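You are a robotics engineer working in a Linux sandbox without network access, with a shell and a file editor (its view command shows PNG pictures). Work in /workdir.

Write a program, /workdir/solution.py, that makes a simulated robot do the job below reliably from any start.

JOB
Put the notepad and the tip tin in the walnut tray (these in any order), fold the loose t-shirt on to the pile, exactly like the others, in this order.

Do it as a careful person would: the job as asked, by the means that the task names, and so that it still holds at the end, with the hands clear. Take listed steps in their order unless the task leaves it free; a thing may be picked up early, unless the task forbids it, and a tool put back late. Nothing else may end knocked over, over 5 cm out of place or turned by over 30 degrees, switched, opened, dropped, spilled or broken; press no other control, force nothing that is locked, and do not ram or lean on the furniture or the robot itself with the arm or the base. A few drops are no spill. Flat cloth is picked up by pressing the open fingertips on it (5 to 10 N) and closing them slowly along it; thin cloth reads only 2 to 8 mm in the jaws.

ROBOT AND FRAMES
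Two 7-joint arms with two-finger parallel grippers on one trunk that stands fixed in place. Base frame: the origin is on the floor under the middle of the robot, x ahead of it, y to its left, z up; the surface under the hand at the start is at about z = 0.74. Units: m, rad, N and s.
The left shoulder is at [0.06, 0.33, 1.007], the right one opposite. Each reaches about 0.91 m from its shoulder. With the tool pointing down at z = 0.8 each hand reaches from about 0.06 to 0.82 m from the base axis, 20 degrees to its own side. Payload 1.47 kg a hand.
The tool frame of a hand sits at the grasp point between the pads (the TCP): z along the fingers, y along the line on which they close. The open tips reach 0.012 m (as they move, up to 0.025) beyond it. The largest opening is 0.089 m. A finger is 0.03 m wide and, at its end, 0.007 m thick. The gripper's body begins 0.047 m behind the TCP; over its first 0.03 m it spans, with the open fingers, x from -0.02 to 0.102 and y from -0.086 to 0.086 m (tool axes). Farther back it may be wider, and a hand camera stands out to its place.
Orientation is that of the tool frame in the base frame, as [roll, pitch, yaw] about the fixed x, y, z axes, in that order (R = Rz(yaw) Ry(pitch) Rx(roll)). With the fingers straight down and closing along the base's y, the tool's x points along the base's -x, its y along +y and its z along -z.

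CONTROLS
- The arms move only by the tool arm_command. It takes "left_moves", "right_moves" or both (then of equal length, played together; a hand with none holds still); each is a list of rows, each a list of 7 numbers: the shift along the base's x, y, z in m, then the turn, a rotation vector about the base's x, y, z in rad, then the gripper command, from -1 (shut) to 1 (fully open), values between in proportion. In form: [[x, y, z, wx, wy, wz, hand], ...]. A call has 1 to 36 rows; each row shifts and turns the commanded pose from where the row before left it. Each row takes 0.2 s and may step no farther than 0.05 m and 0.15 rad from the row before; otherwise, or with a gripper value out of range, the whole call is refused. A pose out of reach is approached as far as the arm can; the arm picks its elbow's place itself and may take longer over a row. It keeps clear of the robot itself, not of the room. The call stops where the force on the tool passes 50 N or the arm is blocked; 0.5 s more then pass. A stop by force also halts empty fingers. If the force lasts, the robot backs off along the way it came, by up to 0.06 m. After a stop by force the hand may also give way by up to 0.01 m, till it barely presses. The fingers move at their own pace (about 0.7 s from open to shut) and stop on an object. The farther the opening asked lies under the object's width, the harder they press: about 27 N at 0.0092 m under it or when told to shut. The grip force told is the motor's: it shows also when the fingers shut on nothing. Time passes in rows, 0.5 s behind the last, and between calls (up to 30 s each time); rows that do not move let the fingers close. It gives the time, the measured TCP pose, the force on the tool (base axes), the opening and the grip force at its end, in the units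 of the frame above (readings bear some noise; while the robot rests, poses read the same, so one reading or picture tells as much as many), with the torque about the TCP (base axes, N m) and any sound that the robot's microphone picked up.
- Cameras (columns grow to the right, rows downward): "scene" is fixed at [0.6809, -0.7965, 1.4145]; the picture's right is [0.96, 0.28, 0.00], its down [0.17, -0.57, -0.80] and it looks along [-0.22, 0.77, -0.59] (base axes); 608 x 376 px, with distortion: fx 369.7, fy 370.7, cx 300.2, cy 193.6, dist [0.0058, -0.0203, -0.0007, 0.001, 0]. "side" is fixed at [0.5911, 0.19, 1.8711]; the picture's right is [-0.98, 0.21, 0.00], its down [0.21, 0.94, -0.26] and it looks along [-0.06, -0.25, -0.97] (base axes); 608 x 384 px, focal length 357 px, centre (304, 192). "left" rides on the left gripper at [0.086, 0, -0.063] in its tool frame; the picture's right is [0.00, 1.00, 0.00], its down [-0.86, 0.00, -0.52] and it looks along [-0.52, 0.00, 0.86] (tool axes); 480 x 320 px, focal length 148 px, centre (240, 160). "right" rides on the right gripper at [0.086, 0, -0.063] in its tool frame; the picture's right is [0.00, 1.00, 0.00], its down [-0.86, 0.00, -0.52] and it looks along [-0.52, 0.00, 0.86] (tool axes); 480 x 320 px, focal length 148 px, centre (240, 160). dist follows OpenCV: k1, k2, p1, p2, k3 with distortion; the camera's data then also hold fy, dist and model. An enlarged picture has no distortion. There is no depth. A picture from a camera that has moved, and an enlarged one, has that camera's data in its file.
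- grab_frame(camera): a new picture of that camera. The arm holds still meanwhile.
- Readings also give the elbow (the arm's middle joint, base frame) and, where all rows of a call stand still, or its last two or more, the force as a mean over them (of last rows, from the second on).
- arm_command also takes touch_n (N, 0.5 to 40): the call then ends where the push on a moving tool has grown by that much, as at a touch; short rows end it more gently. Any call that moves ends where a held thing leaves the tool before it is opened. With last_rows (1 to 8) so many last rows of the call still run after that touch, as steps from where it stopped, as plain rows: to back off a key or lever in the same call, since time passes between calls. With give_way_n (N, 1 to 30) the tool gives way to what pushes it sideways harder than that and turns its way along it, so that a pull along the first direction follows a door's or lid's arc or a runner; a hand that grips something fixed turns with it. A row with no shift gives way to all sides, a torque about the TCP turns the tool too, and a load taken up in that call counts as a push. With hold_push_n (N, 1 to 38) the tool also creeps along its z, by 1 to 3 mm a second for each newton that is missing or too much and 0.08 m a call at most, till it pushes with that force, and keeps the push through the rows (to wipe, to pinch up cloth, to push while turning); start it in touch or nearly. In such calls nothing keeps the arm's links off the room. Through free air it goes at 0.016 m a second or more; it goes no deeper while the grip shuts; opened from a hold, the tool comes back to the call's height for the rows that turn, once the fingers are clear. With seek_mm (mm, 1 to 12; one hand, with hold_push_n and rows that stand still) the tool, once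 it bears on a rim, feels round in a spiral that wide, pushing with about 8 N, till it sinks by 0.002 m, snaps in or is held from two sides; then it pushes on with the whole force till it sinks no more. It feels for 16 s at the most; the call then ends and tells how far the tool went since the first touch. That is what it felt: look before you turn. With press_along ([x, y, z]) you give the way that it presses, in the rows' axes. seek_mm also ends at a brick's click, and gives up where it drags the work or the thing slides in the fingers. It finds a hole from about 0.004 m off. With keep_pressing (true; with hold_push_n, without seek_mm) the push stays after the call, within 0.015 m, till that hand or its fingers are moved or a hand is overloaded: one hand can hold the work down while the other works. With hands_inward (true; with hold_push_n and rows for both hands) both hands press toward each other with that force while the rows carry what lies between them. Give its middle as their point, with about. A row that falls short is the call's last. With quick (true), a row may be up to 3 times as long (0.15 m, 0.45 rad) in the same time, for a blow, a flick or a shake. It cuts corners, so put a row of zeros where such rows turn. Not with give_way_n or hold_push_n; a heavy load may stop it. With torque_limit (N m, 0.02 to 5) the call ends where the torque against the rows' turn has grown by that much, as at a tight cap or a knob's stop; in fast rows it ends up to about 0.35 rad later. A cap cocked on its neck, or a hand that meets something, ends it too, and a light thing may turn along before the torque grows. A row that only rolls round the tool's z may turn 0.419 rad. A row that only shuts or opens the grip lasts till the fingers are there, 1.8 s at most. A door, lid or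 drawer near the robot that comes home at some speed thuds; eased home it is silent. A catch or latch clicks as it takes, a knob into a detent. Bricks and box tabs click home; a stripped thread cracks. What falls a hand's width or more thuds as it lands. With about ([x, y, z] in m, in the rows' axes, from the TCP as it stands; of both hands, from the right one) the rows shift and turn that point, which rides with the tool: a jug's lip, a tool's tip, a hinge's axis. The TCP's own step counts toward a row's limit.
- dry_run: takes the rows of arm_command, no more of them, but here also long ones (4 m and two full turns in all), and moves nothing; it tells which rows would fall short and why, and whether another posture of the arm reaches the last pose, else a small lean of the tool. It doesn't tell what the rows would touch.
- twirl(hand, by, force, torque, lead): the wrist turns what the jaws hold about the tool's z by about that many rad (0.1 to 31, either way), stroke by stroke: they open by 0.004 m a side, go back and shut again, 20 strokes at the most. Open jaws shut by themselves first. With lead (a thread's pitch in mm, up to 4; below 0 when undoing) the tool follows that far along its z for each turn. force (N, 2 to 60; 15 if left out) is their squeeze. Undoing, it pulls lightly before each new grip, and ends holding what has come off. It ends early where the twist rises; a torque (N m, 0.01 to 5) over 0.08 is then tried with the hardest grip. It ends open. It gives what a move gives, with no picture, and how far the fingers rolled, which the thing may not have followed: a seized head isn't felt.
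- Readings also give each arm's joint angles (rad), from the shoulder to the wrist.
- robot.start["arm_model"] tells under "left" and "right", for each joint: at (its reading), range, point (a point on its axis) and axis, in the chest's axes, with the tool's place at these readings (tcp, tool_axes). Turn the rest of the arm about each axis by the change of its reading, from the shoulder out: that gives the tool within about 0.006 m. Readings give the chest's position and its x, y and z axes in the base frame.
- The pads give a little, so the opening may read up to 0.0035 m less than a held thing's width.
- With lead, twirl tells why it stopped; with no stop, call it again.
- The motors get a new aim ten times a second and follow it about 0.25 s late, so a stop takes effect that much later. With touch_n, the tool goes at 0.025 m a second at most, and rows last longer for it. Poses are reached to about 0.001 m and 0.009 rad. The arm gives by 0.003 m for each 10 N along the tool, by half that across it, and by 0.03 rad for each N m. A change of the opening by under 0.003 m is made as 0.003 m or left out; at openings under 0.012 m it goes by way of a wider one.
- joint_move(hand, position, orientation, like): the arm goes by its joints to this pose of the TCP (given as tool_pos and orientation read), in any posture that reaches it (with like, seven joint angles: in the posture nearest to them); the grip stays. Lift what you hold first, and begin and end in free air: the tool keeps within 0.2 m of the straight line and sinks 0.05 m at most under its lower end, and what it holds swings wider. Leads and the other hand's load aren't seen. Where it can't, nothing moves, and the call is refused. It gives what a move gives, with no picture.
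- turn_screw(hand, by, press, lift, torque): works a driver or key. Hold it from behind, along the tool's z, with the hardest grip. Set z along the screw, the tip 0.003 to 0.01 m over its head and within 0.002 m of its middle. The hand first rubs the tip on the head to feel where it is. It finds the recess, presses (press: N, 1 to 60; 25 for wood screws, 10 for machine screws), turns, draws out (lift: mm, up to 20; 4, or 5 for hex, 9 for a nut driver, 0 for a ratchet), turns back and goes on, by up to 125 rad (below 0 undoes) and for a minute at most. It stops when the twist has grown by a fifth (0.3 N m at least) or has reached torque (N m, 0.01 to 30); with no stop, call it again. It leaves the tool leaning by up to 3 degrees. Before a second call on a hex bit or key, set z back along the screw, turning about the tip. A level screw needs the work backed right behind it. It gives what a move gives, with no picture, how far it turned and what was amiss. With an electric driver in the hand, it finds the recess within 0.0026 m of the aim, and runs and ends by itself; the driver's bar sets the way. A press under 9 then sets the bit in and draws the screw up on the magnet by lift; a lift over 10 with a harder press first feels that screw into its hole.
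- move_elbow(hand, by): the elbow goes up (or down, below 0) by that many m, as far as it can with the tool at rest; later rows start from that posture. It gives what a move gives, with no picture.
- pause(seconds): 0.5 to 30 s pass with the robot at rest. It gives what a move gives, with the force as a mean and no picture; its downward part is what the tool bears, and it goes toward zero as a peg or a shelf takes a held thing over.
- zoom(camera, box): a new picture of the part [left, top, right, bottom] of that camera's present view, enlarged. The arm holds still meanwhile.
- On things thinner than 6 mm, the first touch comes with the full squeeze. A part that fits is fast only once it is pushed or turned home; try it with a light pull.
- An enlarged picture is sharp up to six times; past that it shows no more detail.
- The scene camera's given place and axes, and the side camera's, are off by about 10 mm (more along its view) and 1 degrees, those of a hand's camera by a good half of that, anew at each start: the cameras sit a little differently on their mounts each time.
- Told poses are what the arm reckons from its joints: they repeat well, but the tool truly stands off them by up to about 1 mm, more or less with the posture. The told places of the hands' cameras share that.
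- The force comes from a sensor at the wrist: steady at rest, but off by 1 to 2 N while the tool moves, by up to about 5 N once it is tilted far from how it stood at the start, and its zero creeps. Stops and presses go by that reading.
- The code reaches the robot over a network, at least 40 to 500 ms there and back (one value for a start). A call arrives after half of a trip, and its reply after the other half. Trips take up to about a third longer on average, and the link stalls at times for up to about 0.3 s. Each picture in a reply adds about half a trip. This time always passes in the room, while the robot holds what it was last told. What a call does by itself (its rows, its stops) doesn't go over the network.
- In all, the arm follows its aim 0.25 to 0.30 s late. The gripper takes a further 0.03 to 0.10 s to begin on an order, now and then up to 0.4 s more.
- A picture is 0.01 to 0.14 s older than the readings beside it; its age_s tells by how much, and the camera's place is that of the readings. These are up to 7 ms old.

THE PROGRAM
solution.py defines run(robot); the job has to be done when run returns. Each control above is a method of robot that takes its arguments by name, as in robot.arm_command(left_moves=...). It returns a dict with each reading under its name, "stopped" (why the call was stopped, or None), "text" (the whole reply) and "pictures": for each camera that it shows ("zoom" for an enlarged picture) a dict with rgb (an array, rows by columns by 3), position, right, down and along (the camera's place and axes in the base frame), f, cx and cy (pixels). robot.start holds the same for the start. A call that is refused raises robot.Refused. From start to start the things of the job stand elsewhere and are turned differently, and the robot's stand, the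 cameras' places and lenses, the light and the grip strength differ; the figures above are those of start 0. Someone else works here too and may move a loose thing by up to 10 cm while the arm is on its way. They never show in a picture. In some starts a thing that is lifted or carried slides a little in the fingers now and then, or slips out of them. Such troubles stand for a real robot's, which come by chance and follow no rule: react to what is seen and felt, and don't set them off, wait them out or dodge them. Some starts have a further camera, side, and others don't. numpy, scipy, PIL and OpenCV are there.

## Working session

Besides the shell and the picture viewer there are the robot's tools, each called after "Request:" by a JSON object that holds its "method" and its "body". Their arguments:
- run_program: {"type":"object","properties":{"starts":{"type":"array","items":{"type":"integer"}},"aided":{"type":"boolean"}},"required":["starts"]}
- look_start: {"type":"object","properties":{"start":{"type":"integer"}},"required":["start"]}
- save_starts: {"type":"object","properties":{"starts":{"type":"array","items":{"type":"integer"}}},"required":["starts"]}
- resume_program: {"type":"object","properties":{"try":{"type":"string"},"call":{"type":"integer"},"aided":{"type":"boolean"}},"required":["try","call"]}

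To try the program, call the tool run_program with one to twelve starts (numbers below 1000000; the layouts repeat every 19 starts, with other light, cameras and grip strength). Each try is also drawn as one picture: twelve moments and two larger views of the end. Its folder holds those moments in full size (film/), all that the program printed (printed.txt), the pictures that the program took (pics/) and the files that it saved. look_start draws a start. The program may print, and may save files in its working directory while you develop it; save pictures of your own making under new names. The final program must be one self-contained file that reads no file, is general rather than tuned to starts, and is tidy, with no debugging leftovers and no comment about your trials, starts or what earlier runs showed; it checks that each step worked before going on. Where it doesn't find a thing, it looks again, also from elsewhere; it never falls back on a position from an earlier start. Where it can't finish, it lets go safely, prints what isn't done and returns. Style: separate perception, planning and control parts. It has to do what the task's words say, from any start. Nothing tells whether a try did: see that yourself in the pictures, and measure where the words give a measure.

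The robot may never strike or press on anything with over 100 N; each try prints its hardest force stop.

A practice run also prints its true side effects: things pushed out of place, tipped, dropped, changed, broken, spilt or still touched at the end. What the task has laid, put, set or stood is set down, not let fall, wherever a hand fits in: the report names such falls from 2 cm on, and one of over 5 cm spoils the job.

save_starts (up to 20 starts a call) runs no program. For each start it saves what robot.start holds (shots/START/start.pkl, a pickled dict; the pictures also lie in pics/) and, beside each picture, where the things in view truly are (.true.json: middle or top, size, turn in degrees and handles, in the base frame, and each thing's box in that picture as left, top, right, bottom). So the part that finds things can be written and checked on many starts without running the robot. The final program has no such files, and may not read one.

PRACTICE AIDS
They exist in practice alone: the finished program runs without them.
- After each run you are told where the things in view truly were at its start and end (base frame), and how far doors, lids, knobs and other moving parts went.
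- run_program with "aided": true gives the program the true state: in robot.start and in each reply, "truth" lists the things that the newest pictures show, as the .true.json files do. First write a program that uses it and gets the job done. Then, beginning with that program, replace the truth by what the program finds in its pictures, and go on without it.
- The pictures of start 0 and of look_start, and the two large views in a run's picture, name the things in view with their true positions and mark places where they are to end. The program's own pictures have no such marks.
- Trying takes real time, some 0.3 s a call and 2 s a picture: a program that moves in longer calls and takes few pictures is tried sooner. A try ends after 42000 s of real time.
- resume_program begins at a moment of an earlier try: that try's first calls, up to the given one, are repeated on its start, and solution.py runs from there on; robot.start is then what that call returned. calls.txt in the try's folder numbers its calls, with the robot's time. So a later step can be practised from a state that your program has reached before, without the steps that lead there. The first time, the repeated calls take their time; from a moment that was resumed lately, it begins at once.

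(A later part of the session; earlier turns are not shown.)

```bash
cd /workdir; cat dev/p7_fold.py
```

```text
# ----------------------------------------------------------------------------
# The job: the shirt
# ----------------------------------------------------------------------------

ROUNDS, PATIENCE = 30, 1400.0  # the shirt is not begun anew more often, or after so many seconds
HEAP_TRIES, FACE_UP_TRIES = (-1, -1, 1), (1, -1, 1)
FOLD_BEYOND_PINCH = 0.004
COLLAR_DRIFT = 0.003  # towards the near side, as the sides are tucked under
LAY_Z = TABLE_Z + 0.043
# A tuck lifts the fold's line inward till the flap hangs free, and lays it back over the flap: (inward, height).
TUCK_PATH = ((0.06, 0.175), (0.24, 0.27), (0.17, 0.135), (0.04, 0.055), (-0.015, 0.043))


class ShirtWork:
    """What spreading and folding share: the free part of the table, to the left of the pile, and the look at it."""

    def __init__(self, arms, bench):
        self.arms, self.bench = arms, bench

    @property
    def near(self):
        """The x at which the work begins: the table's edge, if that leaves the arms room."""
        return max(self.bench.table.near, 0.25)

    @property
    def beside(self):
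        """The y at which the free part of the table begins."""
        return max(corner[1] for corner in self.bench.pile.corners()) - 0.005

    def see(self):
        """The cloth as seen from over the free part of the table, or None."""
        arms = self.arms
        arms.retire({LEFT: looking(LEFT, (self.near + 0.3, self.beside + 0.38), 0.6), RIGHT: WAITING})
        view = arms.look(LEFT)
        cloth = find_cloth(view, self.bench.pile, margin=0.005)
        keep(self, 'see', view, cloth)  # DEV
        return cloth

    def let_go(self):
        """Leave the shirt to one hand, lower it to the free part of the table, and open that hand too."""
        arms = self.arms
        shut = sorted((hand for hand in HANDS if arms.opening[hand] == 0), key=lambda hand: not arms.holding([hand]))
        for hand in shut[1:]:
            arms.release([hand], 0.06)
            with suppress(Mishap):
                arms.park(hand)
        for hand in shut[:1]:
            place, z = (self.near + 0.22, self.beside + (0.4 if hand == LEFT else 0.15)), arms.position(hand)[2]
            with suppress(Mishap):
                if z > TABLE_Z + 0.12:
                    arms.go(hand, *[carrying(hand, at(place, height), arms.yaw(hand)) for height in (max(z, 1.0), LAY_Z + 0.06)])
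            arms.release([hand], 0.06)


class Spreading(ShirtWork):
    """Brings the shirt to lie flat and face up, with its hem to the left."""

    def __init__(self, arms, bench):
        super().__init__(arms, bench)
        self.trailing_yaw = ALONG_X  # at which the left hand's hold trails to the right with its pinched face up

    def spread(self, attempt):
        """What hangs lowest from the shirt's top is a hem corner, and from there the other side's sleeve."""
        for side in FACE_UP_TRIES if self.take_up(attempt) else HEAP_TRIES:
            trace('TRY', side, self.trailing_yaw)  # DEV
            shirt = self.open_out(side * self.trailing_yaw)
            if shirt:
                break
        else:
            raise Mishap('it did not open out face up')
        self.lay_by_side(shirt)
        cloth = self.see()
        shirt = cloth and find_body(cloth)
        trace_shirt(self, shirt)  # DEV
        if not (shirt and shirt.lies_flat()):
            raise Mishap('it does not lie flat')
        return shirt

    def take_up(self, attempt):
        """Get what should be a hem corner into the left hand; tells whether it is pinched from the shirt's face."""
        bench, cloth = self.bench, self.see()
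        shirt = cloth and find_collar(cloth)
        if bench.pile_covered and (cloth is None or area(cloth.mask) < 0.02):
            self.arms.take({LEFT: stance_at(LEFT, bench.pile.point(0.11, 0.07), ALONG_Y, most_turn=1.5)}, bench.pile_top + 0.005)
            by_face = True
        elif shirt and self.take_shoulder(shirt):
            by_face = shirt.face_up()
        else:
            middle = np.array([self.near + 0.3, self.beside + 0.38]) if cloth is None else cloth.centre
            self.take_tip(middle + ((0, 0.3), (0, -0.3), (-0.3, 0))[attempt % 3])
            by_face = False
            if attempt % 4 == 0:
                return by_face
        self.change_ends()
        return by_face

    def take_shoulder(self, shirt):
        """Pinch the shoulder from which the shirt opens out face up; tells whether it could be got at."""
        side, usable = FAR if shirt.face_up() else NEAR, self.bench.free() & (depth_in(shirt.cloth.mask) > 0.01)
        trace('take up', side, shirt.origin, shirt.down, shirt.logo_share())  # DEV
        for across in (SHOULDER_HOLD, 0.14, 0.1):
            place = shirt.shoulder(side * across, 0.02)
            stance = stance_at(LEFT, place, bearing(shirt.down), most_turn=1.5)
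            if stance and sample(usable, place)[0]:
                self.arms.take({LEFT: stance})
                return True
        return False

    def take_tip(self, near):
        """Pinch a pointed end of the cloth near a place with the left hand."""
        bench = self.bench
        cloth = bench.search(lambda view: find_cloth(view, bench.pile, TABLE_Z + 0.008), 'it',
                             (self.near + 0.27, np.clip(near[1] - 0.2, self.beside + 0.2, 0.65)), LEFT, 0.48)
        place, inward = tip_to_take(cloth, bench.free(), near)
        stance = self.arms.take({LEFT: stance_at(LEFT, place, inward, most_turn=1.5)}, opening=0.045)[LEFT]
        trace('tip', near, stance, 'inward', inward)  # DEV
        self.trailing_yaw = ALONG_X if np.cos(stance.yaw - inward) < 0 else -ALONG_X

    def draw_line(self, yaw):
        """Hang the shirt from the left hand, and draw it out so that its lowest end trails on the table."""
        arms, x, y = self.arms, self.near + 0.2, min(self.beside + 0.06, 0.11)
        lift = [arms.raised(LEFT, 0.07), carrying(LEFT, (x, y + 0.2, 1.3), (arms.yaw(LEFT) + yaw) / 2),
                carrying(LEFT, (x, y + 0.08, 1.62), yaw), carrying(LEFT, (x, y, 1.57), yaw)]
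        arms.follow({LEFT: lift, RIGHT: [WAITING]}, BRISK)
        dev_top(self)  # DEV
        arms.wait(1.5)
        dev_top(self)  # DEV
        arms.go(LEFT, *[carrying(LEFT, point, yaw) for point in ((x, y + 0.3, 1.37), (x, y + 0.66, 1.13))])
        arms.expect_cloth([LEFT])

    def change_ends(self):
        """Lay out what the left hand holds, and take the end that hung lowest instead."""
        arms = self.arms
        self.draw_line(ALONG_X)
        arms.go(LEFT, carrying(LEFT, at(arms.position(LEFT), LAY_Z + 0.04), ALONG_X))
        arms.release([LEFT], 0.06)
        cloth = self.see()
        if cloth is None:
            raise Mishap('it is not to be seen')
        self.take_tip(cloth.right_end())

    def open_out(self, yaw):
        """Lay the shirt out between the left hand and its farthest end; gives it if it then lies face up."""
        arms, pile = self.arms, self.bench.pile
        self.draw_line(yaw)
        arms.go(RIGHT, looking(RIGHT, (self.near + 0.24, min(self.beside + 0.12, 0.18)), 0.45), pace=FREE)
        view = arms.look(RIGHT)
        cloth = find_cloth(view, pile, TABLE_Z + 0.01)
        keep(self, 'line', view, cloth)  # DEV
        end = cloth and cloth.farthest_from(arms.position(LEFT)[:2], self.bench.free())
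        stance = None if end is None else stance_at(RIGHT, end, ALONG_X, most_turn=1.2)
        if stance is None or norm(end - arms.position(LEFT)[:2]) < 0.3:
            return None
        arms.take({RIGHT: stance}, opening=0.055)
        end, corner = self.lay_diagonal(yaw)
        arms.go(RIGHT, looking(RIGHT, end + 0.35 * (corner - end) - (0.18, 0), 0.5), pace=FREE)
        view = arms.look(RIGHT)
        cloth = find_cloth(view, pile, margin=-1 if end[1] < self.beside - 0.1 else 0.012)
        keep(self, 'diag', view, cloth)  # DEV
        logo = cloth and cloth.logo_place()
        if cloth is None or norm(corner - end) < 0.66 or (logo is not None and norm(logo - corner) < 0.4):
            raise Mishap('it is not held by a hem corner')
        return find_on_diagonal(cloth, end, corner)

    def lay_diagonal(self, yaw):
        """Stretch the shirt between both hands, lay it away from the robot and open the right one; gives both places."""
        arms, yaws = self.arms, {LEFT: yaw, RIGHT: ALONG_X}
        # The near shoulder comes to lie about 0.37 to the left of the right hand, which has to get there.
        y = min(self.beside + 0.03, np.interp(self.near, (0.25, 0.33), (0.31, 0.37)) - 0.37, self.bench.table.left - 0.92)
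        z = LAY_Z + (0.015 if y > self.beside else 0.05)
        right, left = diagonal_ends(self.near, y, self.bench.tray)
        x, gap = max(right - 0.45, 0.22), min(arms.span() + 0.03, 0.68)
        lift = paths_of({RIGHT: [(x + 0.06, y + 0.03, 1.25)], LEFT: [(x + 0.06, y + 0.03 + gap, 1.25)]}, yaws, 0.07)
        arms.follow({RIGHT: [arms.raised(RIGHT, 0.04)] + lift[RIGHT], LEFT: [Pose()] + lift[LEFT]}, BRISK)
        length = arms.stretch(0.85 - gap) - 0.015
        trace('diagonal', length, y, right, left)  # DEV
        along = np.array([left - right, np.sqrt(length ** 2 - (left - right) ** 2), 0])
        ways = (np.array([(x, y, 1.2), (far, y, z)]) for far in right - np.arange(0, 0.07, 0.015))
        arms.follow(arms.first_in_reach(paths_of({RIGHT: way, LEFT: way + along}, yaws) for way in ways))
        places = arms.position(RIGHT)[:2], arms.position(LEFT)[:2]
        arms.release([RIGHT], 0.06)
        return places

    def lay_by_side(self, shirt):
        """Take the near shoulder to the hem corner that is held, hang the shirt by that side and draw it down on to the table."""
        arms, x, y = self.arms, self.near + 0.25, self.beside + 0.11
        stance = stance_at(RIGHT, shirt.shoulder(NEAR * SHOULDER_HOLD, 0.02), bearing(shirt.down), most_turn=1.2)
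        trace('shoulder', stance)  # DEV
        yaws = {RIGHT: ALONG_X + arms.take({RIGHT: stance})[RIGHT].yaw - bearing(shirt.down), LEFT: self.trailing_yaw + 0.6}
        gap = min(arms.span() - 0.04, 0.54)
        lift = paths_of({RIGHT: [(x, y, 1.3)], LEFT: [(x, y + gap, 1.35)]}, yaws, 0.05)
        half = {hand: carrying(hand, (arms.position(hand) + lift[hand][0].position) / 2 + 0.02 * UP, (arms.yaw(hand) + yaws[hand]) / 2)
                for hand in HANDS}
        arms.follow({hand: [arms.raised(hand, 0.04), half[hand]] + lift[hand] for hand in HANDS}, BRISK)
        length = arms.stretch(0.66 - gap) - 0.012
        trace('side', length)  # DEV
        arms.follow(arms.first_in_reach(paths_of(side_lay(self.near, y, length, reach), yaws)
                                        for reach in np.arange(0.895, 0.82, -0.012)))
        arms.expect_cloth(HANDS)
        arms.release(HANDS)


class Folding(ShirtWork):
    """Tucks the flat shirt's sides under and lays the strip, doubled, on the pile."""

    def fold(self, shirt):
        cloth = self.tuck(shirt, NEAR)
        shirt = cloth and find_body(cloth)
        trace_shirt(self, shirt)  # DEV
        if not (shirt and shirt.lies_flat(collar_share=0.3)):
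            raise Mishap('the first tuck spoilt it')
        cloth = self.tuck(shirt, FAR)
        shirt = cloth and find_collar(cloth)
        strip = shirt and Strip.of(shirt)
        if strip: trace('strip', strip.axis, strip.length, strip.sides(np.arange(0.04, 0.62, 0.08)))  # DEV
        if not (strip and strip.is_even()):
            raise Mishap('the second tuck spoilt it')
        self.bench.follow_pile()
        self.lay_on_pile(self.hold_across(self.within_reach(shirt, strip)))

    def tuck(self, shirt, side):
        """Fold one side under along the shirt's length; gives the cloth as it then lies."""
        arms, collar = self.arms, find_collar(shirt.cloth)
        folds = STRIP_WIDTH / 2 + np.array([0.007, 0.006])  # at the shoulder and the hem; the middle draws in
        if side == FAR:
            made = [run_length(shirt.cloth.mask, start, shirt.across) for start in (collar.point(0, 0.1), shirt.point(0, 0.62))]
            trace('near fold', np.array(made))  # DEV
            folds += np.clip(0.5 * (folds - made), -0.012, 0.012)
        top, bottom = side * (folds - FOLD_BEYOND_PINCH)
        places = {RIGHT: collar.shoulder(top + COLLAR_DRIFT, 0.022), LEFT: shirt.hem(bottom, 0.022)}
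        for place in places.values():
            place[0] = max(place[0], self.bench.table.near + 0.012)
        stances = arms.take({hand: stance_at(hand, places[hand], bearing(shirt.down)) for hand in HANDS})
        trace('tuck', top, bottom, stances)  # DEV
        line = places[LEFT] - places[RIGHT]
        extra = arms.stretch(0.04, 1.5) - 0.006 - norm(line)
        places = {hand: places[hand] + sign * extra / 2 * unit(line) for hand, sign in ((LEFT, 1), (RIGHT, -1))}
        inward = side * heading(bearing(line) - np.pi / 2)
        arms.follow(paths_of({hand: [at(places[hand] + s * inward, TABLE_Z + z) for s, z in TUCK_PATH] for hand in HANDS},
                             {hand: stances[hand].yaw for hand in HANDS}))
        arms.expect_cloth(HANDS)
        arms.release(HANDS)
        return self.see()

    def within_reach(self, shirt, strip):
        """Draw the strip by its shoulders towards the pile, if the right hand doesn't get to its middle."""
        arms = self.arms
        way = np.array([0.3 if strip.axis.centre[0] < 0.45 else 0.0, -1.0])
        shift = next((s for s in np.arange(0, 0.35, 0.02) if cross_stances(strip, s * way * (0.5, 1))), 0)
        trace('shift', shift)  # DEV
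        if shift == 0:
            return strip
        by, z = (shift + 0.03) * way, self.bench.pile_top + 0.048
        places = {LEFT: shirt.point(-0.11, 0.05), RIGHT: shirt.point(0.11, 0.05)}
        stances = arms.take({hand: stance_at(hand, place, bearing(shirt.down) - np.pi / 2) for hand, place in places.items()})
        arms.follow(paths_of({hand: [at(place - (0, 0.01), z), at(place + by, z)] for hand, place in places.items()},
                             {hand: stances[hand].yaw for hand in HANDS}))
        arms.release(HANDS)
        cloth = self.see()
        if cloth is None:
            raise Mishap('it is not to be seen')
        return Strip(cloth, Box(strip.axis.point(-0.28) + by * (0.5, 1), strip.axis.size, strip.axis.yaw), strip.length)

    def hold_across(self, strip):
        """Pinch the strip at both ends of the cross fold's line, through the flaps under it."""
        arms, stances = self.arms, cross_stances(strip)
        trace('cross', stances)  # DEV
        if stances is None:
            raise Mishap('its middle is out of reach')
        stances = arms.take(stances, TABLE_Z + 0.003, CROSS_OPENING, TWO_LAYERS, alike=True)
        gathered = CROSS_OPENING / 2 * (1 + 0.73 * arms.repinches)
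        return CrossHold(stances, norm(stances[LEFT].xy - stances[RIGHT].xy), CROSS_FOLD - gathered)

    def lay_on_pile(self, hold):
        """Lift the strip so that it hangs doubled, turn it, and lay it on the pile from the far end."""
        arms, pile, top = self.arms, self.bench.pile, self.bench.pile_top
        arms.follow(arms.first_in_reach(hold.paths(hold.lift(top, hurry)) for hurry in (0, 0.03, 0.06)))
        over = np.array([CROSS_CARRY_X, min(hold.middle[1], 0.28)])
        slack_span = arms.span()
        hold.gap += arms.stretch(0.05, 1.5) - slack_span - 0.008
        paths = arms.first_in_reach(hold.paths(pile_lay(pile, top, over, out, hold.hanging))
                                    for out in np.arange(0.235, 0.14, -0.012))
        trace('gap', hold.gap, 'hanging', hold.hanging, 'out', (paths[LEFT][1].position + paths[RIGHT][1].position) / 2 - at(pile.centre, top), paths[LEFT][1].axes[:, 2], paths[RIGHT][1].axes[:, 2])  # DEV
        self.bench.pile_covered = True
        arms.follow({hand: path[:1] for hand, path in paths.items()})
        arms.follow({hand: path[1:2] for hand, path in paths.items()}, GENTLE)
        arms.wait(2.0)
        arms.expect_cloth(HANDS)
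        dev_hang(self)  # DEV
        arms.follow({hand: path[2:] for hand, path in paths.items()})
        arms.release(HANDS)

    def faults(self):
        """What is seen to be wrong with the shirt on the pile."""
        self.arms.retire({LEFT: looking(LEFT, (self.near + 0.3, self.beside + 0.38), 0.6), RIGHT: WAITING})
        view = self.bench.pile_view()
        dev_after(self, view)  # DEV
        return Folded(view, self.bench.pile, self.bench.pile_top + 0.012).faults()


def fold_shirt(arms, bench):
    """Tells whether the shirt lies neatly on the pile in the end; it is done again while a doubt and time are left."""
    spreading, folding = Spreading(arms, bench), Folding(arms, bench)
    for attempt in range(ROUNDS):
        if late(): break  # DEV
        if arms.time() > PATIENCE:
            break
        try:
            folding.fold(spreading.spread(attempt))
            shares = folding.faults()
        except Mishap as mishap:
            print(f't-shirt: {mishap}')
            trace('MISHAP', mishap)  # DEV
            folding.let_go()
            continue
        shares = dev_faults(shares)  # DEV
        faults = [fault for fault, share in shares.items() if share > (1 if arms.time() < PATIENCE - 300 else 1.15)]
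        if not faults:
            return True
        print('t-shirt: on the pile it ' + ', '.join(faults))
    return False


def run(robot):
    arms, done = Arms(robot), dict.fromkeys([TIN.name, NOTEPAD.name, 't-shirt'], False)
    variant(robot)  # DEV
    try:
        bench = Bench(arms)
        trace(bench.pile, bench.table)  # DEV
        dev_layout(bench)  # DEV
        stowing = Stowing(arms, bench)
        for item in ITEMS:
            done[item.name] = stowing.stow(item)
        bench.find_pile()
        dev_before(arms, bench)  # DEV
        if not bench.pile_is_clear():
            raise Mishap('the pile is not clear for the t-shirt')
        done['t-shirt'] = fold_shirt(arms, bench)
        for item in ITEMS:
            done[item.name] = stowing.stow(item)
    except Mishap as mishap:
        print(mishap)
    for hand in HANDS:
        with suppress(Mishap):
            arms.park(hand)
    undone = [name for name, is_done in done.items() if not is_done]
    print('Not done: ' + ', '.join(undone) if undone else 'Done.')
```

```bash
cd /workdir; cat dev/p1_see.py dev/p2_find.py
```

```text
# ----------------------------------------------------------------------------
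# Perception: pictures, top views and colours
# ----------------------------------------------------------------------------

CELL = 0.002
GRID_X, GRID_Y = np.arange(1.2, 0.05, -CELL), np.arange(1.3, -0.7, -CELL)
GRID = np.stack(np.meshgrid(GRID_X, GRID_Y, indexing='ij'), -1)


def cell_of(xy):
    xy = np.asarray(xy)
    return (GRID_X[0] - xy[..., 0]) / CELL, (GRID_Y[0] - xy[..., 1]) / CELL


def sample(grid, xy):
    """Values of a top view at places on the table."""
    rows, cols = cell_of(np.atleast_2d(xy))
    return grid[np.clip(np.rint(rows).astype(int), 0, grid.shape[0] - 1),
                np.clip(np.rint(cols).astype(int), 0, grid.shape[1] - 1)]


def disc(radius):
    cells = 2 * int(round(radius / CELL)) + 1
    return cv2.getStructuringElement(cv2.MORPH_ELLIPSE, (cells, cells))


def opened(mask, radius):
    return cv2.morphologyEx(mask.astype(np.uint8), cv2.MORPH_OPEN, disc(radius)) > 0


def closed(mask, radius):
    return cv2.morphologyEx(mask.astype(np.uint8), cv2.MORPH_CLOSE, disc(radius)) > 0


def filled(mask):
    outlines, _ = cv2.findContours(mask.astype(np.uint8), cv2.RETR_EXTERNAL, cv2.CHAIN_APPROX_SIMPLE)
    return cv2.drawContours(np.zeros(mask.shape, np.uint8), outlines, -1, 1, cv2.FILLED) > 0


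def hull(mask):
    corners = cv2.convexHull(cv2.findNonZero(mask.astype(np.uint8)))
    return cv2.fillConvexPoly(np.zeros(mask.shape, np.uint8), corners, 1) > 0


def depth_in(mask):
    return cv2.distanceTransform(mask.astype(np.uint8), cv2.DIST_L2, 5) * CELL


def area(mask):
    return np.count_nonzero(mask) * CELL ** 2


def blobs(mask, least):
    """The connected parts of a top view's mask of at least that area, largest first."""
    _, labels, stats, _ = cv2.connectedComponentsWithStats(mask.astype(np.uint8))
    sizes = stats[1:, cv2.CC_STAT_AREA] * CELL ** 2
    return [labels == k + 1 for k in np.argsort(-sizes)[:8] if sizes[k] >= least]


class View:
    """A hand camera's picture; mount corrects the camera's told place and axes."""

    def __init__(self, hand, picture, mount):
        self.hand, self.picture = hand, picture
        self.position, self.matrix = self.camera(mount)
        self.rgb = cv2.GaussianBlur(np.asarray(picture['rgb'], np.float32), (0, 0), 0.7)
        r, g, b = np.moveaxis(self.rgb + 6, -1, 0)
        self.light = g
        self.warmth, self.yellow = (r - g) / (r + g), (g - b) / (g + b)
        self.redness, self.blue = self.warmth - self.yellow, b / r

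    def camera(self, mount):
        p = self.picture
        axes = np.array([p['right'], p['down'], p['along']], float).T
        lens = np.array([[p['f'], 0, p['cx'] - 0.5], [0, p['f'], p['cy'] - 0.5], [0, 0, 1]])
        turned = axes @ Rotation.from_rotvec(mount[3:]).as_matrix()
        return np.asarray(p['position']) + axes @ mount[:3], lens @ turned.T

    def pixel(self, point, mount=None):
        position, matrix = (self.position, self.matrix) if mount is None else self.camera(mount)
        q = matrix @ (point - position)
        return q[:2] / q[2]

    def top(self, layer, z):
        """A layer of the picture as seen from above, for what lies at height z."""
        corner = np.array([GRID_X[0], GRID_Y[0], z]) - self.position
        warp = self.matrix @ np.column_stack([(0, -CELL, 0), (-CELL, 0, 0), corner])
        top = cv2.warpPerspective(np.asarray(layer, np.float32), warp, (len(GRID_Y), len(GRID_X)),
                                  flags=cv2.INTER_LINEAR | cv2.WARP_INVERSE_MAP)
        depth = np.add.outer(warp[2, 1] * np.arange(len(GRID_X)), warp[2, 0] * np.arange(len(GRID_Y)))
        top[depth + warp[2, 2] < 0.01] = 0
        return top

    def covers(self, box, z):
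        """Whether the picture shows all of a rectangle at height z."""
        rows, cols = self.light.shape
        pixels = np.array([self.pixel(at(corner, z)) for corner in box.corners()])
        return bool(np.all(pixels > 2) and np.all(pixels < (cols - 3, rows - 3)))

    def footprint(self, mask, low, high):
        """The ground plan of an upright thing between two heights, from its silhouette."""
        return (self.top(mask, low) > 0.5) & (self.top(mask, high) > 0.5)

    def cloth(self):
        """Where the picture shows shirt cloth, as a share from 0 to 1."""
        return np.clip((self.redness - 0.13) / 0.1 + 0.5, 0, 1)


def calibrate(sightings, guesses):
    """Fit both cameras' mounts to (view, landmark, pixel) sightings of fixed landmarks.

    Returns the mounts, the landmarks' places and each sighting's miss in pixels.
    """
    names = list(guesses)
    spread = np.tile([0.006] * 3 + [0.01] * 3, 2)

    def unpack(values):
        return dict(zip(HANDS, values[:12].reshape(2, 6))), dict(zip(names, values[12:].reshape(-1, 3)))

    def misses(values):
        mounts, marks = unpack(values)
        return np.array([view.pixel(marks[name], mounts[view.hand]) - pixel for view, name, pixel in sightings])

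    def residuals(values):
        return np.r_[misses(values).ravel() / 0.4, values[:12] / spread]

    start = np.r_[np.zeros(12), np.ravel([guesses[name] for name in names])]
    values = optimize.least_squares(residuals, start, loss='soft_l1', f_scale=2, x_scale=0.01).x
    return (*unpack(values), np.linalg.norm(misses(values), axis=1))


# ----------------------------------------------------------------------------
# Perception: the table, the pile, the tray and the small things
# ----------------------------------------------------------------------------

@dataclass
class Table:
    """The two edges that bound the work: the near one (x) and the left one (y)."""
    near: float
    left: float


def run_length(mask, start, direction, limit=0.45):
    """How far the mask goes on from a point in a direction."""
    steps = np.arange(0, limit, CELL / 2)
    inside = sample(mask, start + np.outer(steps, direction))
    return float(steps[np.argmin(inside)]) if not inside.all() else limit


def edges_of(mask, box, stations):
    """How far the mask reaches to the left and to the right of a rectangle's axis, at stations along it."""
    side = heading(box.yaw + np.pi / 2)
    return np.array([[run_length(mask, box.point(s), way) for s in stations] for way in (side, -side)])


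def centred(mask, box, stations):
    """The rectangle shifted sideways and turned on to the mask's middle line."""
    left, right = edges_of(mask, box, stations)
    slope, offset = np.polyfit(stations, (left - right) / 2, 1)
    return Box(box.point(0, offset), box.size, box.yaw + slope)


def find_pile(view, top):
    """The rectangle of the folded shirts, from their fold to their collar's peaks, or None."""
    for part in blobs(opened(view.top(view.cloth(), top - 0.006) > 0.5, 0.006), 0.06):
        box, solid = Box.around(GRID[part]), hull(part)
        if box.measures(PILE_SIZE, 0.05) and area(filled(part)) > 0.78 * np.prod(box.size):
            box = centred(solid, box, np.linspace(-0.13, 0.1, 12))
            to_fold = run_length(solid, box.centre, -heading(box.yaw))
            return Box(box.point(PILE_SIZE[0] / 2 - to_fold), PILE_SIZE, box.yaw)
    return None


def find_table(view, pile):
    """The table's edges, each as the sharpest fall in brightness away from the pile."""
    light = np.log(view.top(view.light, TABLE_Z) + 1)

    def edge(profile, places, low, high):
        rise = np.gradient(ndimage.gaussian_filter1d(profile, 1.5))
        return float(places[np.argmax(np.where((places > low) & (places < high), rise, -np.inf))])

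    x, y = pile.centre
    near = edge(-np.median(light[:, (GRID_Y > y + 0.2) & (GRID_Y < y + 0.9)], axis=1), GRID_X, x - 0.4, x - 0.18)
    left = edge(np.median(light[(GRID_X > near + 0.03) & (GRID_X < near + 0.6)], axis=0), GRID_Y, y + 0.9, y + 1.3)
    return Table(near, left)


def find_tray(view, pile):
    """The tray's outer rectangle, or None."""
    rim = TABLE_Z + TRAY_HEIGHT
    around = abs(pile.beyond(GRID) - 0.05) < 0.04
    wood = np.percentile(view.top(view.light, rim)[around], 75)
    dark = (view.light < 0.55 * wood) & (view.redness < 0.2) & (view.warmth > 0.05)
    for part in blobs(opened(view.footprint(dark, TABLE_Z, rim) & (pile.beyond(GRID) > 0.005), 0.002), 0.004):
        box = Box.around(GRID[part])
        if box.measures(TRAY_SIZE, 0.02):
            return box
    return None


def tin_shapes(view):
    """Silhouettes of the picture's yellow things, made whole where glare cuts into them."""
    yellow = (view.yellow > 0.27) & (view.redness < 0.0) & (view.warmth < 0.27) & (view.light > 30)
    _, labels, stats, _ = cv2.connectedComponentsWithStats(yellow.astype(np.uint8))
    sizes = stats[1:, cv2.CC_STAT_AREA]
    return [hull(labels == k + 1) for k in np.argsort(-sizes)[:6] if sizes[k] > 20]


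def find_item(view, item, region, floor):
    """The rectangle of the tin or the notepad, standing at height floor in the region, or None."""
    if item is TIN:
        parts = [view.footprint(shape, floor, floor + item.height) & region for shape in tin_shapes(view)]
    else:
        cover = view.top((view.warmth < 0.06) & (view.blue > 0.72) & (view.light > 30), floor + item.height) > 0.5
        parts = blobs(opened(filled(closed(cover & region, 0.002)), 0.008), 0.0)
    for part in parts:
        if area(part) > 0.45 * item.length * item.width:
            box = Box.around(GRID[part])
            if box.measures((item.length, item.width), 0.02):
                return box if box.size[0] > box.size[1] else Box(box.centre, box.size[::-1], box.yaw + np.pi / 2)
    return None


def sight_tin(view, near):
    """The middle of the tin's silhouette, in pixels, or None."""
    if view.covers(Box(near[:2], (0.09, 0.09), 0), near[2]):
        for shape in tin_shapes(view):
            middle = np.argwhere(shape).mean(0)[::-1]
            if norm(middle - view.pixel(near)) < 0.04 * view.picture['f'] / norm(near - view.position):
                return middle
    return None


def sight_tray(view, pile):
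    """The middle of the tray, in pixels, or None."""
    tray = find_tray(view, pile)
    if tray is None or not view.covers(tray, TABLE_Z):
        return None
    return view.pixel(at(tray.centre, TABLE_Z + TRAY_HEIGHT / 2))
```

```bash
cd /workdir; cat dev/p3_shirt.py
```

```text
# ----------------------------------------------------------------------------
# Perception: the loose shirt
# ----------------------------------------------------------------------------

def pattern_points():
    """Evenly spaced points of the open shirt's outline, and their outward normals."""
    points, normals = [], []
    for a, b in zip(HALF_PATTERN[:-1], HALF_PATTERN[1:]):
        count = max(1, round(norm(b - a) / 0.006))
        points += [a + (b - a) * (k + 0.5) / count for k in range(count)]
        normals += [unit(b - a)[::-1] * (1, -1)] * count
    return np.vstack([points, np.multiply(points, (-1, 1))]), np.vstack([normals, np.multiply(normals, (-1, 1))])


PATTERN, PATTERN_NORMALS = pattern_points()
ACROSS, DOWN = PATTERN.T
COLLAR = (abs(ACROSS) < 0.115) & (DOWN < 0.1)
HEM = DOWN > SHIRT_LENGTH - 0.001


def shoulder_part(side, out_to):
    return (side * ACROSS > 0.115) & (side * ACROSS < out_to) & (DOWN < 0.17)


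def side_part(side):
    return (side * ACROSS > SHIRT_HALF_WIDTH - 0.001) & (DOWN > 0.32)


def shoulder_down(across):
    return float(np.interp(abs(across), HALF_PATTERN[:7, 0], HALF_PATTERN[:7, 1]))


class Cloth:
    """The loose shirt's silhouette and print as they lie on the table."""

    def __init__(self, mask, pale):
        self.mask = filled(mask)
        self.logo = pale & ~mask & (depth_in(self.mask) > 0.01)
        self.centre = GRID[self.mask].mean(0)
        rim = max(cv2.findContours(self.mask.astype(np.uint8), cv2.RETR_EXTERNAL, cv2.CHAIN_APPROX_NONE)[0], key=len)
        self.outline = ndimage.gaussian_filter1d(GRID[rim[:, 0, 1], rim[:, 0, 0]], 1.0, axis=0, mode='wrap')
        tangents = np.roll(self.outline, -3, axis=0) - np.roll(self.outline, 3, axis=0)
        self.normals = tangents[:, ::-1] * (1, -1) / (np.linalg.norm(tangents, axis=1, keepdims=True) + 1e-9)
        if sample(self.mask, self.outline + 0.006 * self.normals).mean() > 0.5:
            self.normals *= -1
        self.outline += self.normals * CELL / 2
        self.edges = cKDTree(np.hstack([self.outline, 0.015 * self.normals]))

    def right_end(self):
        return self.outline[np.argmin(self.outline[:, 1])]

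    def logo_place(self):
        """The middle of what shows of the print, or None."""
        return GRID[self.logo].mean(0) if area(self.logo) > 0.15 * LOGO_AREA else None

    def farthest_from(self, origin, usable):
        """The place that lies farthest from a point among the usable ones well inside the cloth, or None."""
        inner = GRID[(depth_in(self.mask) > 0.016) & usable]
        return inner[np.argmax(np.linalg.norm(inner - origin, axis=1))] if len(inner) else None

    def nearest_edge(self, points, normals):
        """Distances to, and numbers of, the nearest outline points that face the same way."""
        return self.edges.query(np.concatenate([points, 0.015 * normals], -1))

    def tips(self, radius=0.035):
        """For each outline point: the share of cloth round it, and the way into the cloth."""
        kernel = disc(radius).astype(np.float32)
        share = cv2.filter2D(self.mask.astype(np.float32), -1, kernel / kernel.sum())
        rows, cols = np.gradient(cv2.GaussianBlur(share, (0, 0), 2))
        inward = -np.stack([sample(rows, self.outline), sample(cols, self.outline)], -1)
        return sample(share, self.outline), inward / (np.linalg.norm(inward, axis=1, keepdims=True) + 1e-9)


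def pale_part(view, z):
    """Where the top view is much lighter than the cloth."""
    return view.top(view.light > 1.6 * np.median(view.light[view.cloth() > 0.99]), z) > 0.5


def find_cloth(view, pile, z=TABLE_Z + 0.004, margin=0.012):
    """The shirt's part that lies beside the pile (or with the pile's left part, within a margin below zero), or None."""
    beside = (pile.beyond(GRID) > margin) & (GRID[..., 1] > pile.centre[1] - 0.4)
    cloth = view.cloth()
    parts = blobs(opened(view.footprint(cloth, z, z + 0.03) & beside, 0.008), 0.003)
    if not parts:
        return None
    near = depth_in(~parts[0]) < 0.04
    mask = blobs((view.top(cloth, z) > 0.5) & beside & near, 0.0)[0]
    return Cloth(mask, pale_part(view, z) & (pile.beyond(GRID) > -0.05))


class Shirt:
    """The pattern laid over the cloth; across is positive on the near side of a shirt with its hem to the left."""

    def __init__(self, cloth, origin, frame):
        self.cloth, self.origin, self.frame = cloth, origin, frame
        self.across, self.down = unit(frame[:, 0]), unit(frame[:, 1])

    def point(self, across, down):
        return self.origin + self.frame @ (across, down)

    def locate(self, points):
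        return (points - self.origin) @ np.linalg.inv(self.frame).T

    def placed(self, part):
        return self.origin + PATTERN[part] @ self.frame.T, PATTERN_NORMALS[part] @ self.frame.T

    def shows(self, part, within=0.012):
        """The share of a part of the pattern that the silhouette follows."""
        return float(np.mean(self.cloth.nearest_edge(*self.placed(part))[0] < within))

    def logo_share(self):
        """How much of the print on the chest shows."""
        across, down = self.locate(GRID[self.cloth.logo]).T
        return np.count_nonzero((abs(across) < 0.06) & (abs(down - LOGO_DOWN) < 0.08)) * CELL ** 2 / LOGO_AREA

    def face_up(self):
        return self.logo_share() > 0.1

    def lies_flat(self, collar_share=0.5):
        """Whether it lies along the table with the print, the collar, the far side and the hem where they belong."""
        return (self.logo_share() > 0.7 and abs(self.down[0] + 0.03) < 0.17 and abs(norm(self.frame[:, 1]) - 1) < 0.03
                and self.shows(COLLAR) > collar_share and self.shows(side_part(FAR)) > 0.7
                and self.shows(HEM & (ACROSS > -0.2) & (ACROSS < 0.08), 0.018) > 0.8)

    def shoulder(self, across, inset):
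        """A place just inside the shoulder's edge."""
        inside = self.point(across, shoulder_down(across) + 0.04)
        return inside - (np.clip(run_length(self.cloth.mask, inside, -self.down), 0.025, 0.05) - inset) * self.down

    def hem(self, across, inset):
        """A place just inside the hem."""
        inside = self.point(across, SHIRT_LENGTH - 0.08)
        return inside + (run_length(self.cloth.mask, inside, self.down) - inset) * self.down

    def fitted(self, part, stiffness):
        """The pattern pulled on to the silhouette; the stiffer, the less it shears and stretches."""
        shirt = self
        for grasp in (0.04, 0.025, 0.015, 0.01, 0.008, 0.008):
            distance, index = self.cloth.nearest_edge(*shirt.placed(part))
            weight = 1 / (1 + (distance / grasp) ** 2)
            edge, normal = self.cloth.outline[index], self.cloth.normals[index]
            design = np.hstack([normal, normal * PATTERN[part, :1], normal * PATTERN[part, 1:]]) * weight[:, None]
            turn, _, back = np.linalg.svd(shirt.frame)
            a, d = (turn @ back).T
            zero = np.zeros(2)
            strain = stiffness * np.array([np.r_[zero, a, zero], np.r_[zero, zero, d], 0.3 * np.r_[zero, d, a]])
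            values = np.linalg.lstsq(np.vstack([design, strain]),
                                     np.r_[np.sum(edge * normal, 1) * weight, stiffness, stiffness, 0], rcond=None)[0]
            shirt = Shirt(self.cloth, values[:2], values[2:].reshape(2, 2).T)
        return shirt


def find_collar(cloth):
    """The pattern laid with its collar on the one in the silhouette, or None."""
    outline = cloth.outline
    yoke = COLLAR | shoulder_part(1, 0.2) | shoulder_part(-1, 0.2)
    candidates = []
    for k in range(0, len(outline), 2):
        ahead = outline[(k + np.arange(50, 110)) % len(outline)]
        other = ahead[np.argmin(abs(np.linalg.norm(ahead - outline[k], axis=1) - COLLAR_WIDTH))]
        origin, across = (outline[k] + other) / 2, unit(other - outline[k])
        down = np.array([across[1], -across[0]])
        if sample(cloth.mask, origin)[0]:
            continue
        for sign in (1, -1):
            shirt = Shirt(cloth, origin, sign * np.column_stack([across, down]))
            if sample(cloth.mask, shirt.point(0, 0.05))[0]:
                misses = np.minimum(cloth.nearest_edge(*shirt.placed(yoke))[0], 0.015)
                candidates.append((np.average(misses, weights=1 + 2 * COLLAR[yoke]), k, shirt))
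    if not candidates:
        return None
    shirt = min(candidates, key=lambda candidate: candidate[0])[2].fitted(yoke, 1.0)
    logo = cloth.logo_place()
    agrees = logo is None or norm(shirt.locate(logo) - (0, LOGO_DOWN)) < 0.07
    return shirt if agrees and shirt.shows(COLLAR, 0.008) > 0.75 and area(cloth.mask) > 0.1 else None


def find_on_diagonal(cloth, sleeve, corner):
    """The pattern laid by the near shoulder, if the chest lies face up between the far sleeve and the near hem corner; or None.

    The hem's half may lie folded over the chest and hide all but the top of the print.
    """
    if cloth.logo_place() is None:
        return None
    frame = turn((bearing(corner - sleeve) - DIAGONAL_ANGLE) * UP)[:2, 1::-1]
    across, down = (GRID[cloth.logo] @ frame).T
    shoulder = shoulder_part(NEAR, 0.22)
    shirt = Shirt(cloth, frame @ (across.mean(), np.percentile(down, 2) - LOGO_TOP), frame)
    shirt = shirt.fitted(shoulder | (COLLAR & (NEAR * ACROSS > 0)), 3.0)
    to_corner = norm(corner - shirt.point(SHIRT_HALF_WIDTH, SHIRT_LENGTH))
    logo_off = abs(shirt.locate(cloth.logo_place())[0])
    trace('on diagonal', shirt.shows(shoulder), to_corner, shirt.logo_share(), bearing(shirt.down) - bearing(frame[:, 1]), *shirt.locate(cloth.logo_place()))  # DEV
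    return shirt if shirt.shows(shoulder) > 0.7 and shirt.face_up() and to_corner < 0.25 and logo_off < 0.04 else None


def find_body(cloth):
    """The pattern fitted to the collar, the far side and the hem, or None."""
    shirt = find_collar(cloth)
    return shirt and shirt.fitted(COLLAR | shoulder_part(FAR, 0.2) | side_part(FAR) | HEM, 1.0)


class Strip:
    """The shirt with both sides tucked under; its axis is centred on the middle of the hem and faces that way."""

    def __init__(self, cloth, rough, length):
        self.mask, self.length = cloth.mask, length
        box = centred(self.mask, rough, np.linspace(-0.2, 0.24, 12))
        self.axis = Box(box.point(run_length(self.mask, box.centre, heading(box.yaw))), box.size, box.yaw)

    @staticmethod
    def of(shirt):
        strip = Strip(shirt.cloth, Box(shirt.point(0, 0.36), (SHIRT_LENGTH, PILE_SIZE[1]), bearing(shirt.down)), 0)
        strip.length, strip.collar_off = (strip.axis.centre - shirt.origin) @ turn(strip.axis.yaw * UP)[:2, :2]
        return strip

    def sides(self, from_hem):
        """How far the near and the far side lie from the axis, at these distances from the hem."""
        return edges_of(self.mask, self.axis, -np.asarray(from_hem))

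    def is_even(self):
        sides = self.sides(np.arange(0.04, 0.62, 0.02))
        return (abs(self.length - SHIRT_LENGTH) < 0.025 and abs(self.collar_off) < 0.022
                and np.all(abs(sides - STRIP_WIDTH / 2) < 0.022))


class Folded:
    """The pile's top shirt as seen from over it; places are (ahead, left) from the pile's middle."""

    def __init__(self, view, pile, z):
        mask = blobs((view.top(view.cloth(), z) > 0.5) & (pile.beyond(GRID) < 0.1), 0.0)[0]
        cloth = Cloth(mask, pale_part(view, z))
        axes = turn(pile.yaw * UP)[:2, :2]
        outline, logo = (cloth.outline - pile.centre) @ axes, (GRID[cloth.logo] - pile.centre) @ axes
        self.low, self.high = outline.min(0), outline.max(0)
        self.peaks = np.array([max(outline[side * outline[:, 1] > 0], key=lambda point: point[0]) for side in (1, -1)])
        self.logo_share = area(cloth.logo) / LOGO_AREA
        self.logo, self.turned = (logo.mean(0), half_turn(long_axis(logo))) if len(logo) > 9 else (np.ones(2), 1.0)
        sides = edges_of(cloth.mask, pile, np.arange(-0.17, 0.145, CELL))
        self.bulge = np.max(sides - ndimage.grey_opening(sides, size=(1, round(0.06 / CELL)), mode='constant'))
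        chest = (Box(pile.point(-0.025), (0.25, 0.2), pile.yaw).beyond(GRID) < 0) & (depth_in(mask) > 0.006)
        self.pleat = pleat_shade(view.top(np.log(view.rgb.sum(-1) + 18), z), chest)

    def faults(self):
        """What may keep it from being neat, each as a share of what is let pass."""
        left, right = self.peaks
        return {'reaches over the pile': np.max(np.maximum(-self.low, self.high) - np.divide(PILE_SIZE, 2)) / 0.02,
                'sticks out at a side': self.bulge / 0.01,
                'is too wide': (self.high[1] - self.low[1] - PILE_SIZE[1]) / 0.022,
                'hides its print': (1 - self.logo_share) / 0.25,
                'is off the middle': np.max(abs(self.logo - FOLDED_LOGO)) / 0.02,
                'is askew': max(abs(self.turned) / 0.11, abs(left[0] - right[0]) / 0.022),
                'has its collar off the middle': abs(left[1] + right[1]) / 2 / 0.023,
                'has its collar crumpled': (1 - (left[1] - right[1]) / COLLAR_WIDTH) / 0.25,
                'is pleated': self.pleat / 0.04}


def pleat_shade(light, region):
    """The steepest change of the light's logarithm across x, per millimetre, that keeps on along x."""
    slope = np.gradient(cv2.GaussianBlur(light, (0, 0), 0.8), axis=1) * region / (1000 * CELL)
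    return float(abs(ndimage.gaussian_filter1d(slope, 0.009 / CELL, axis=0)).max())
```

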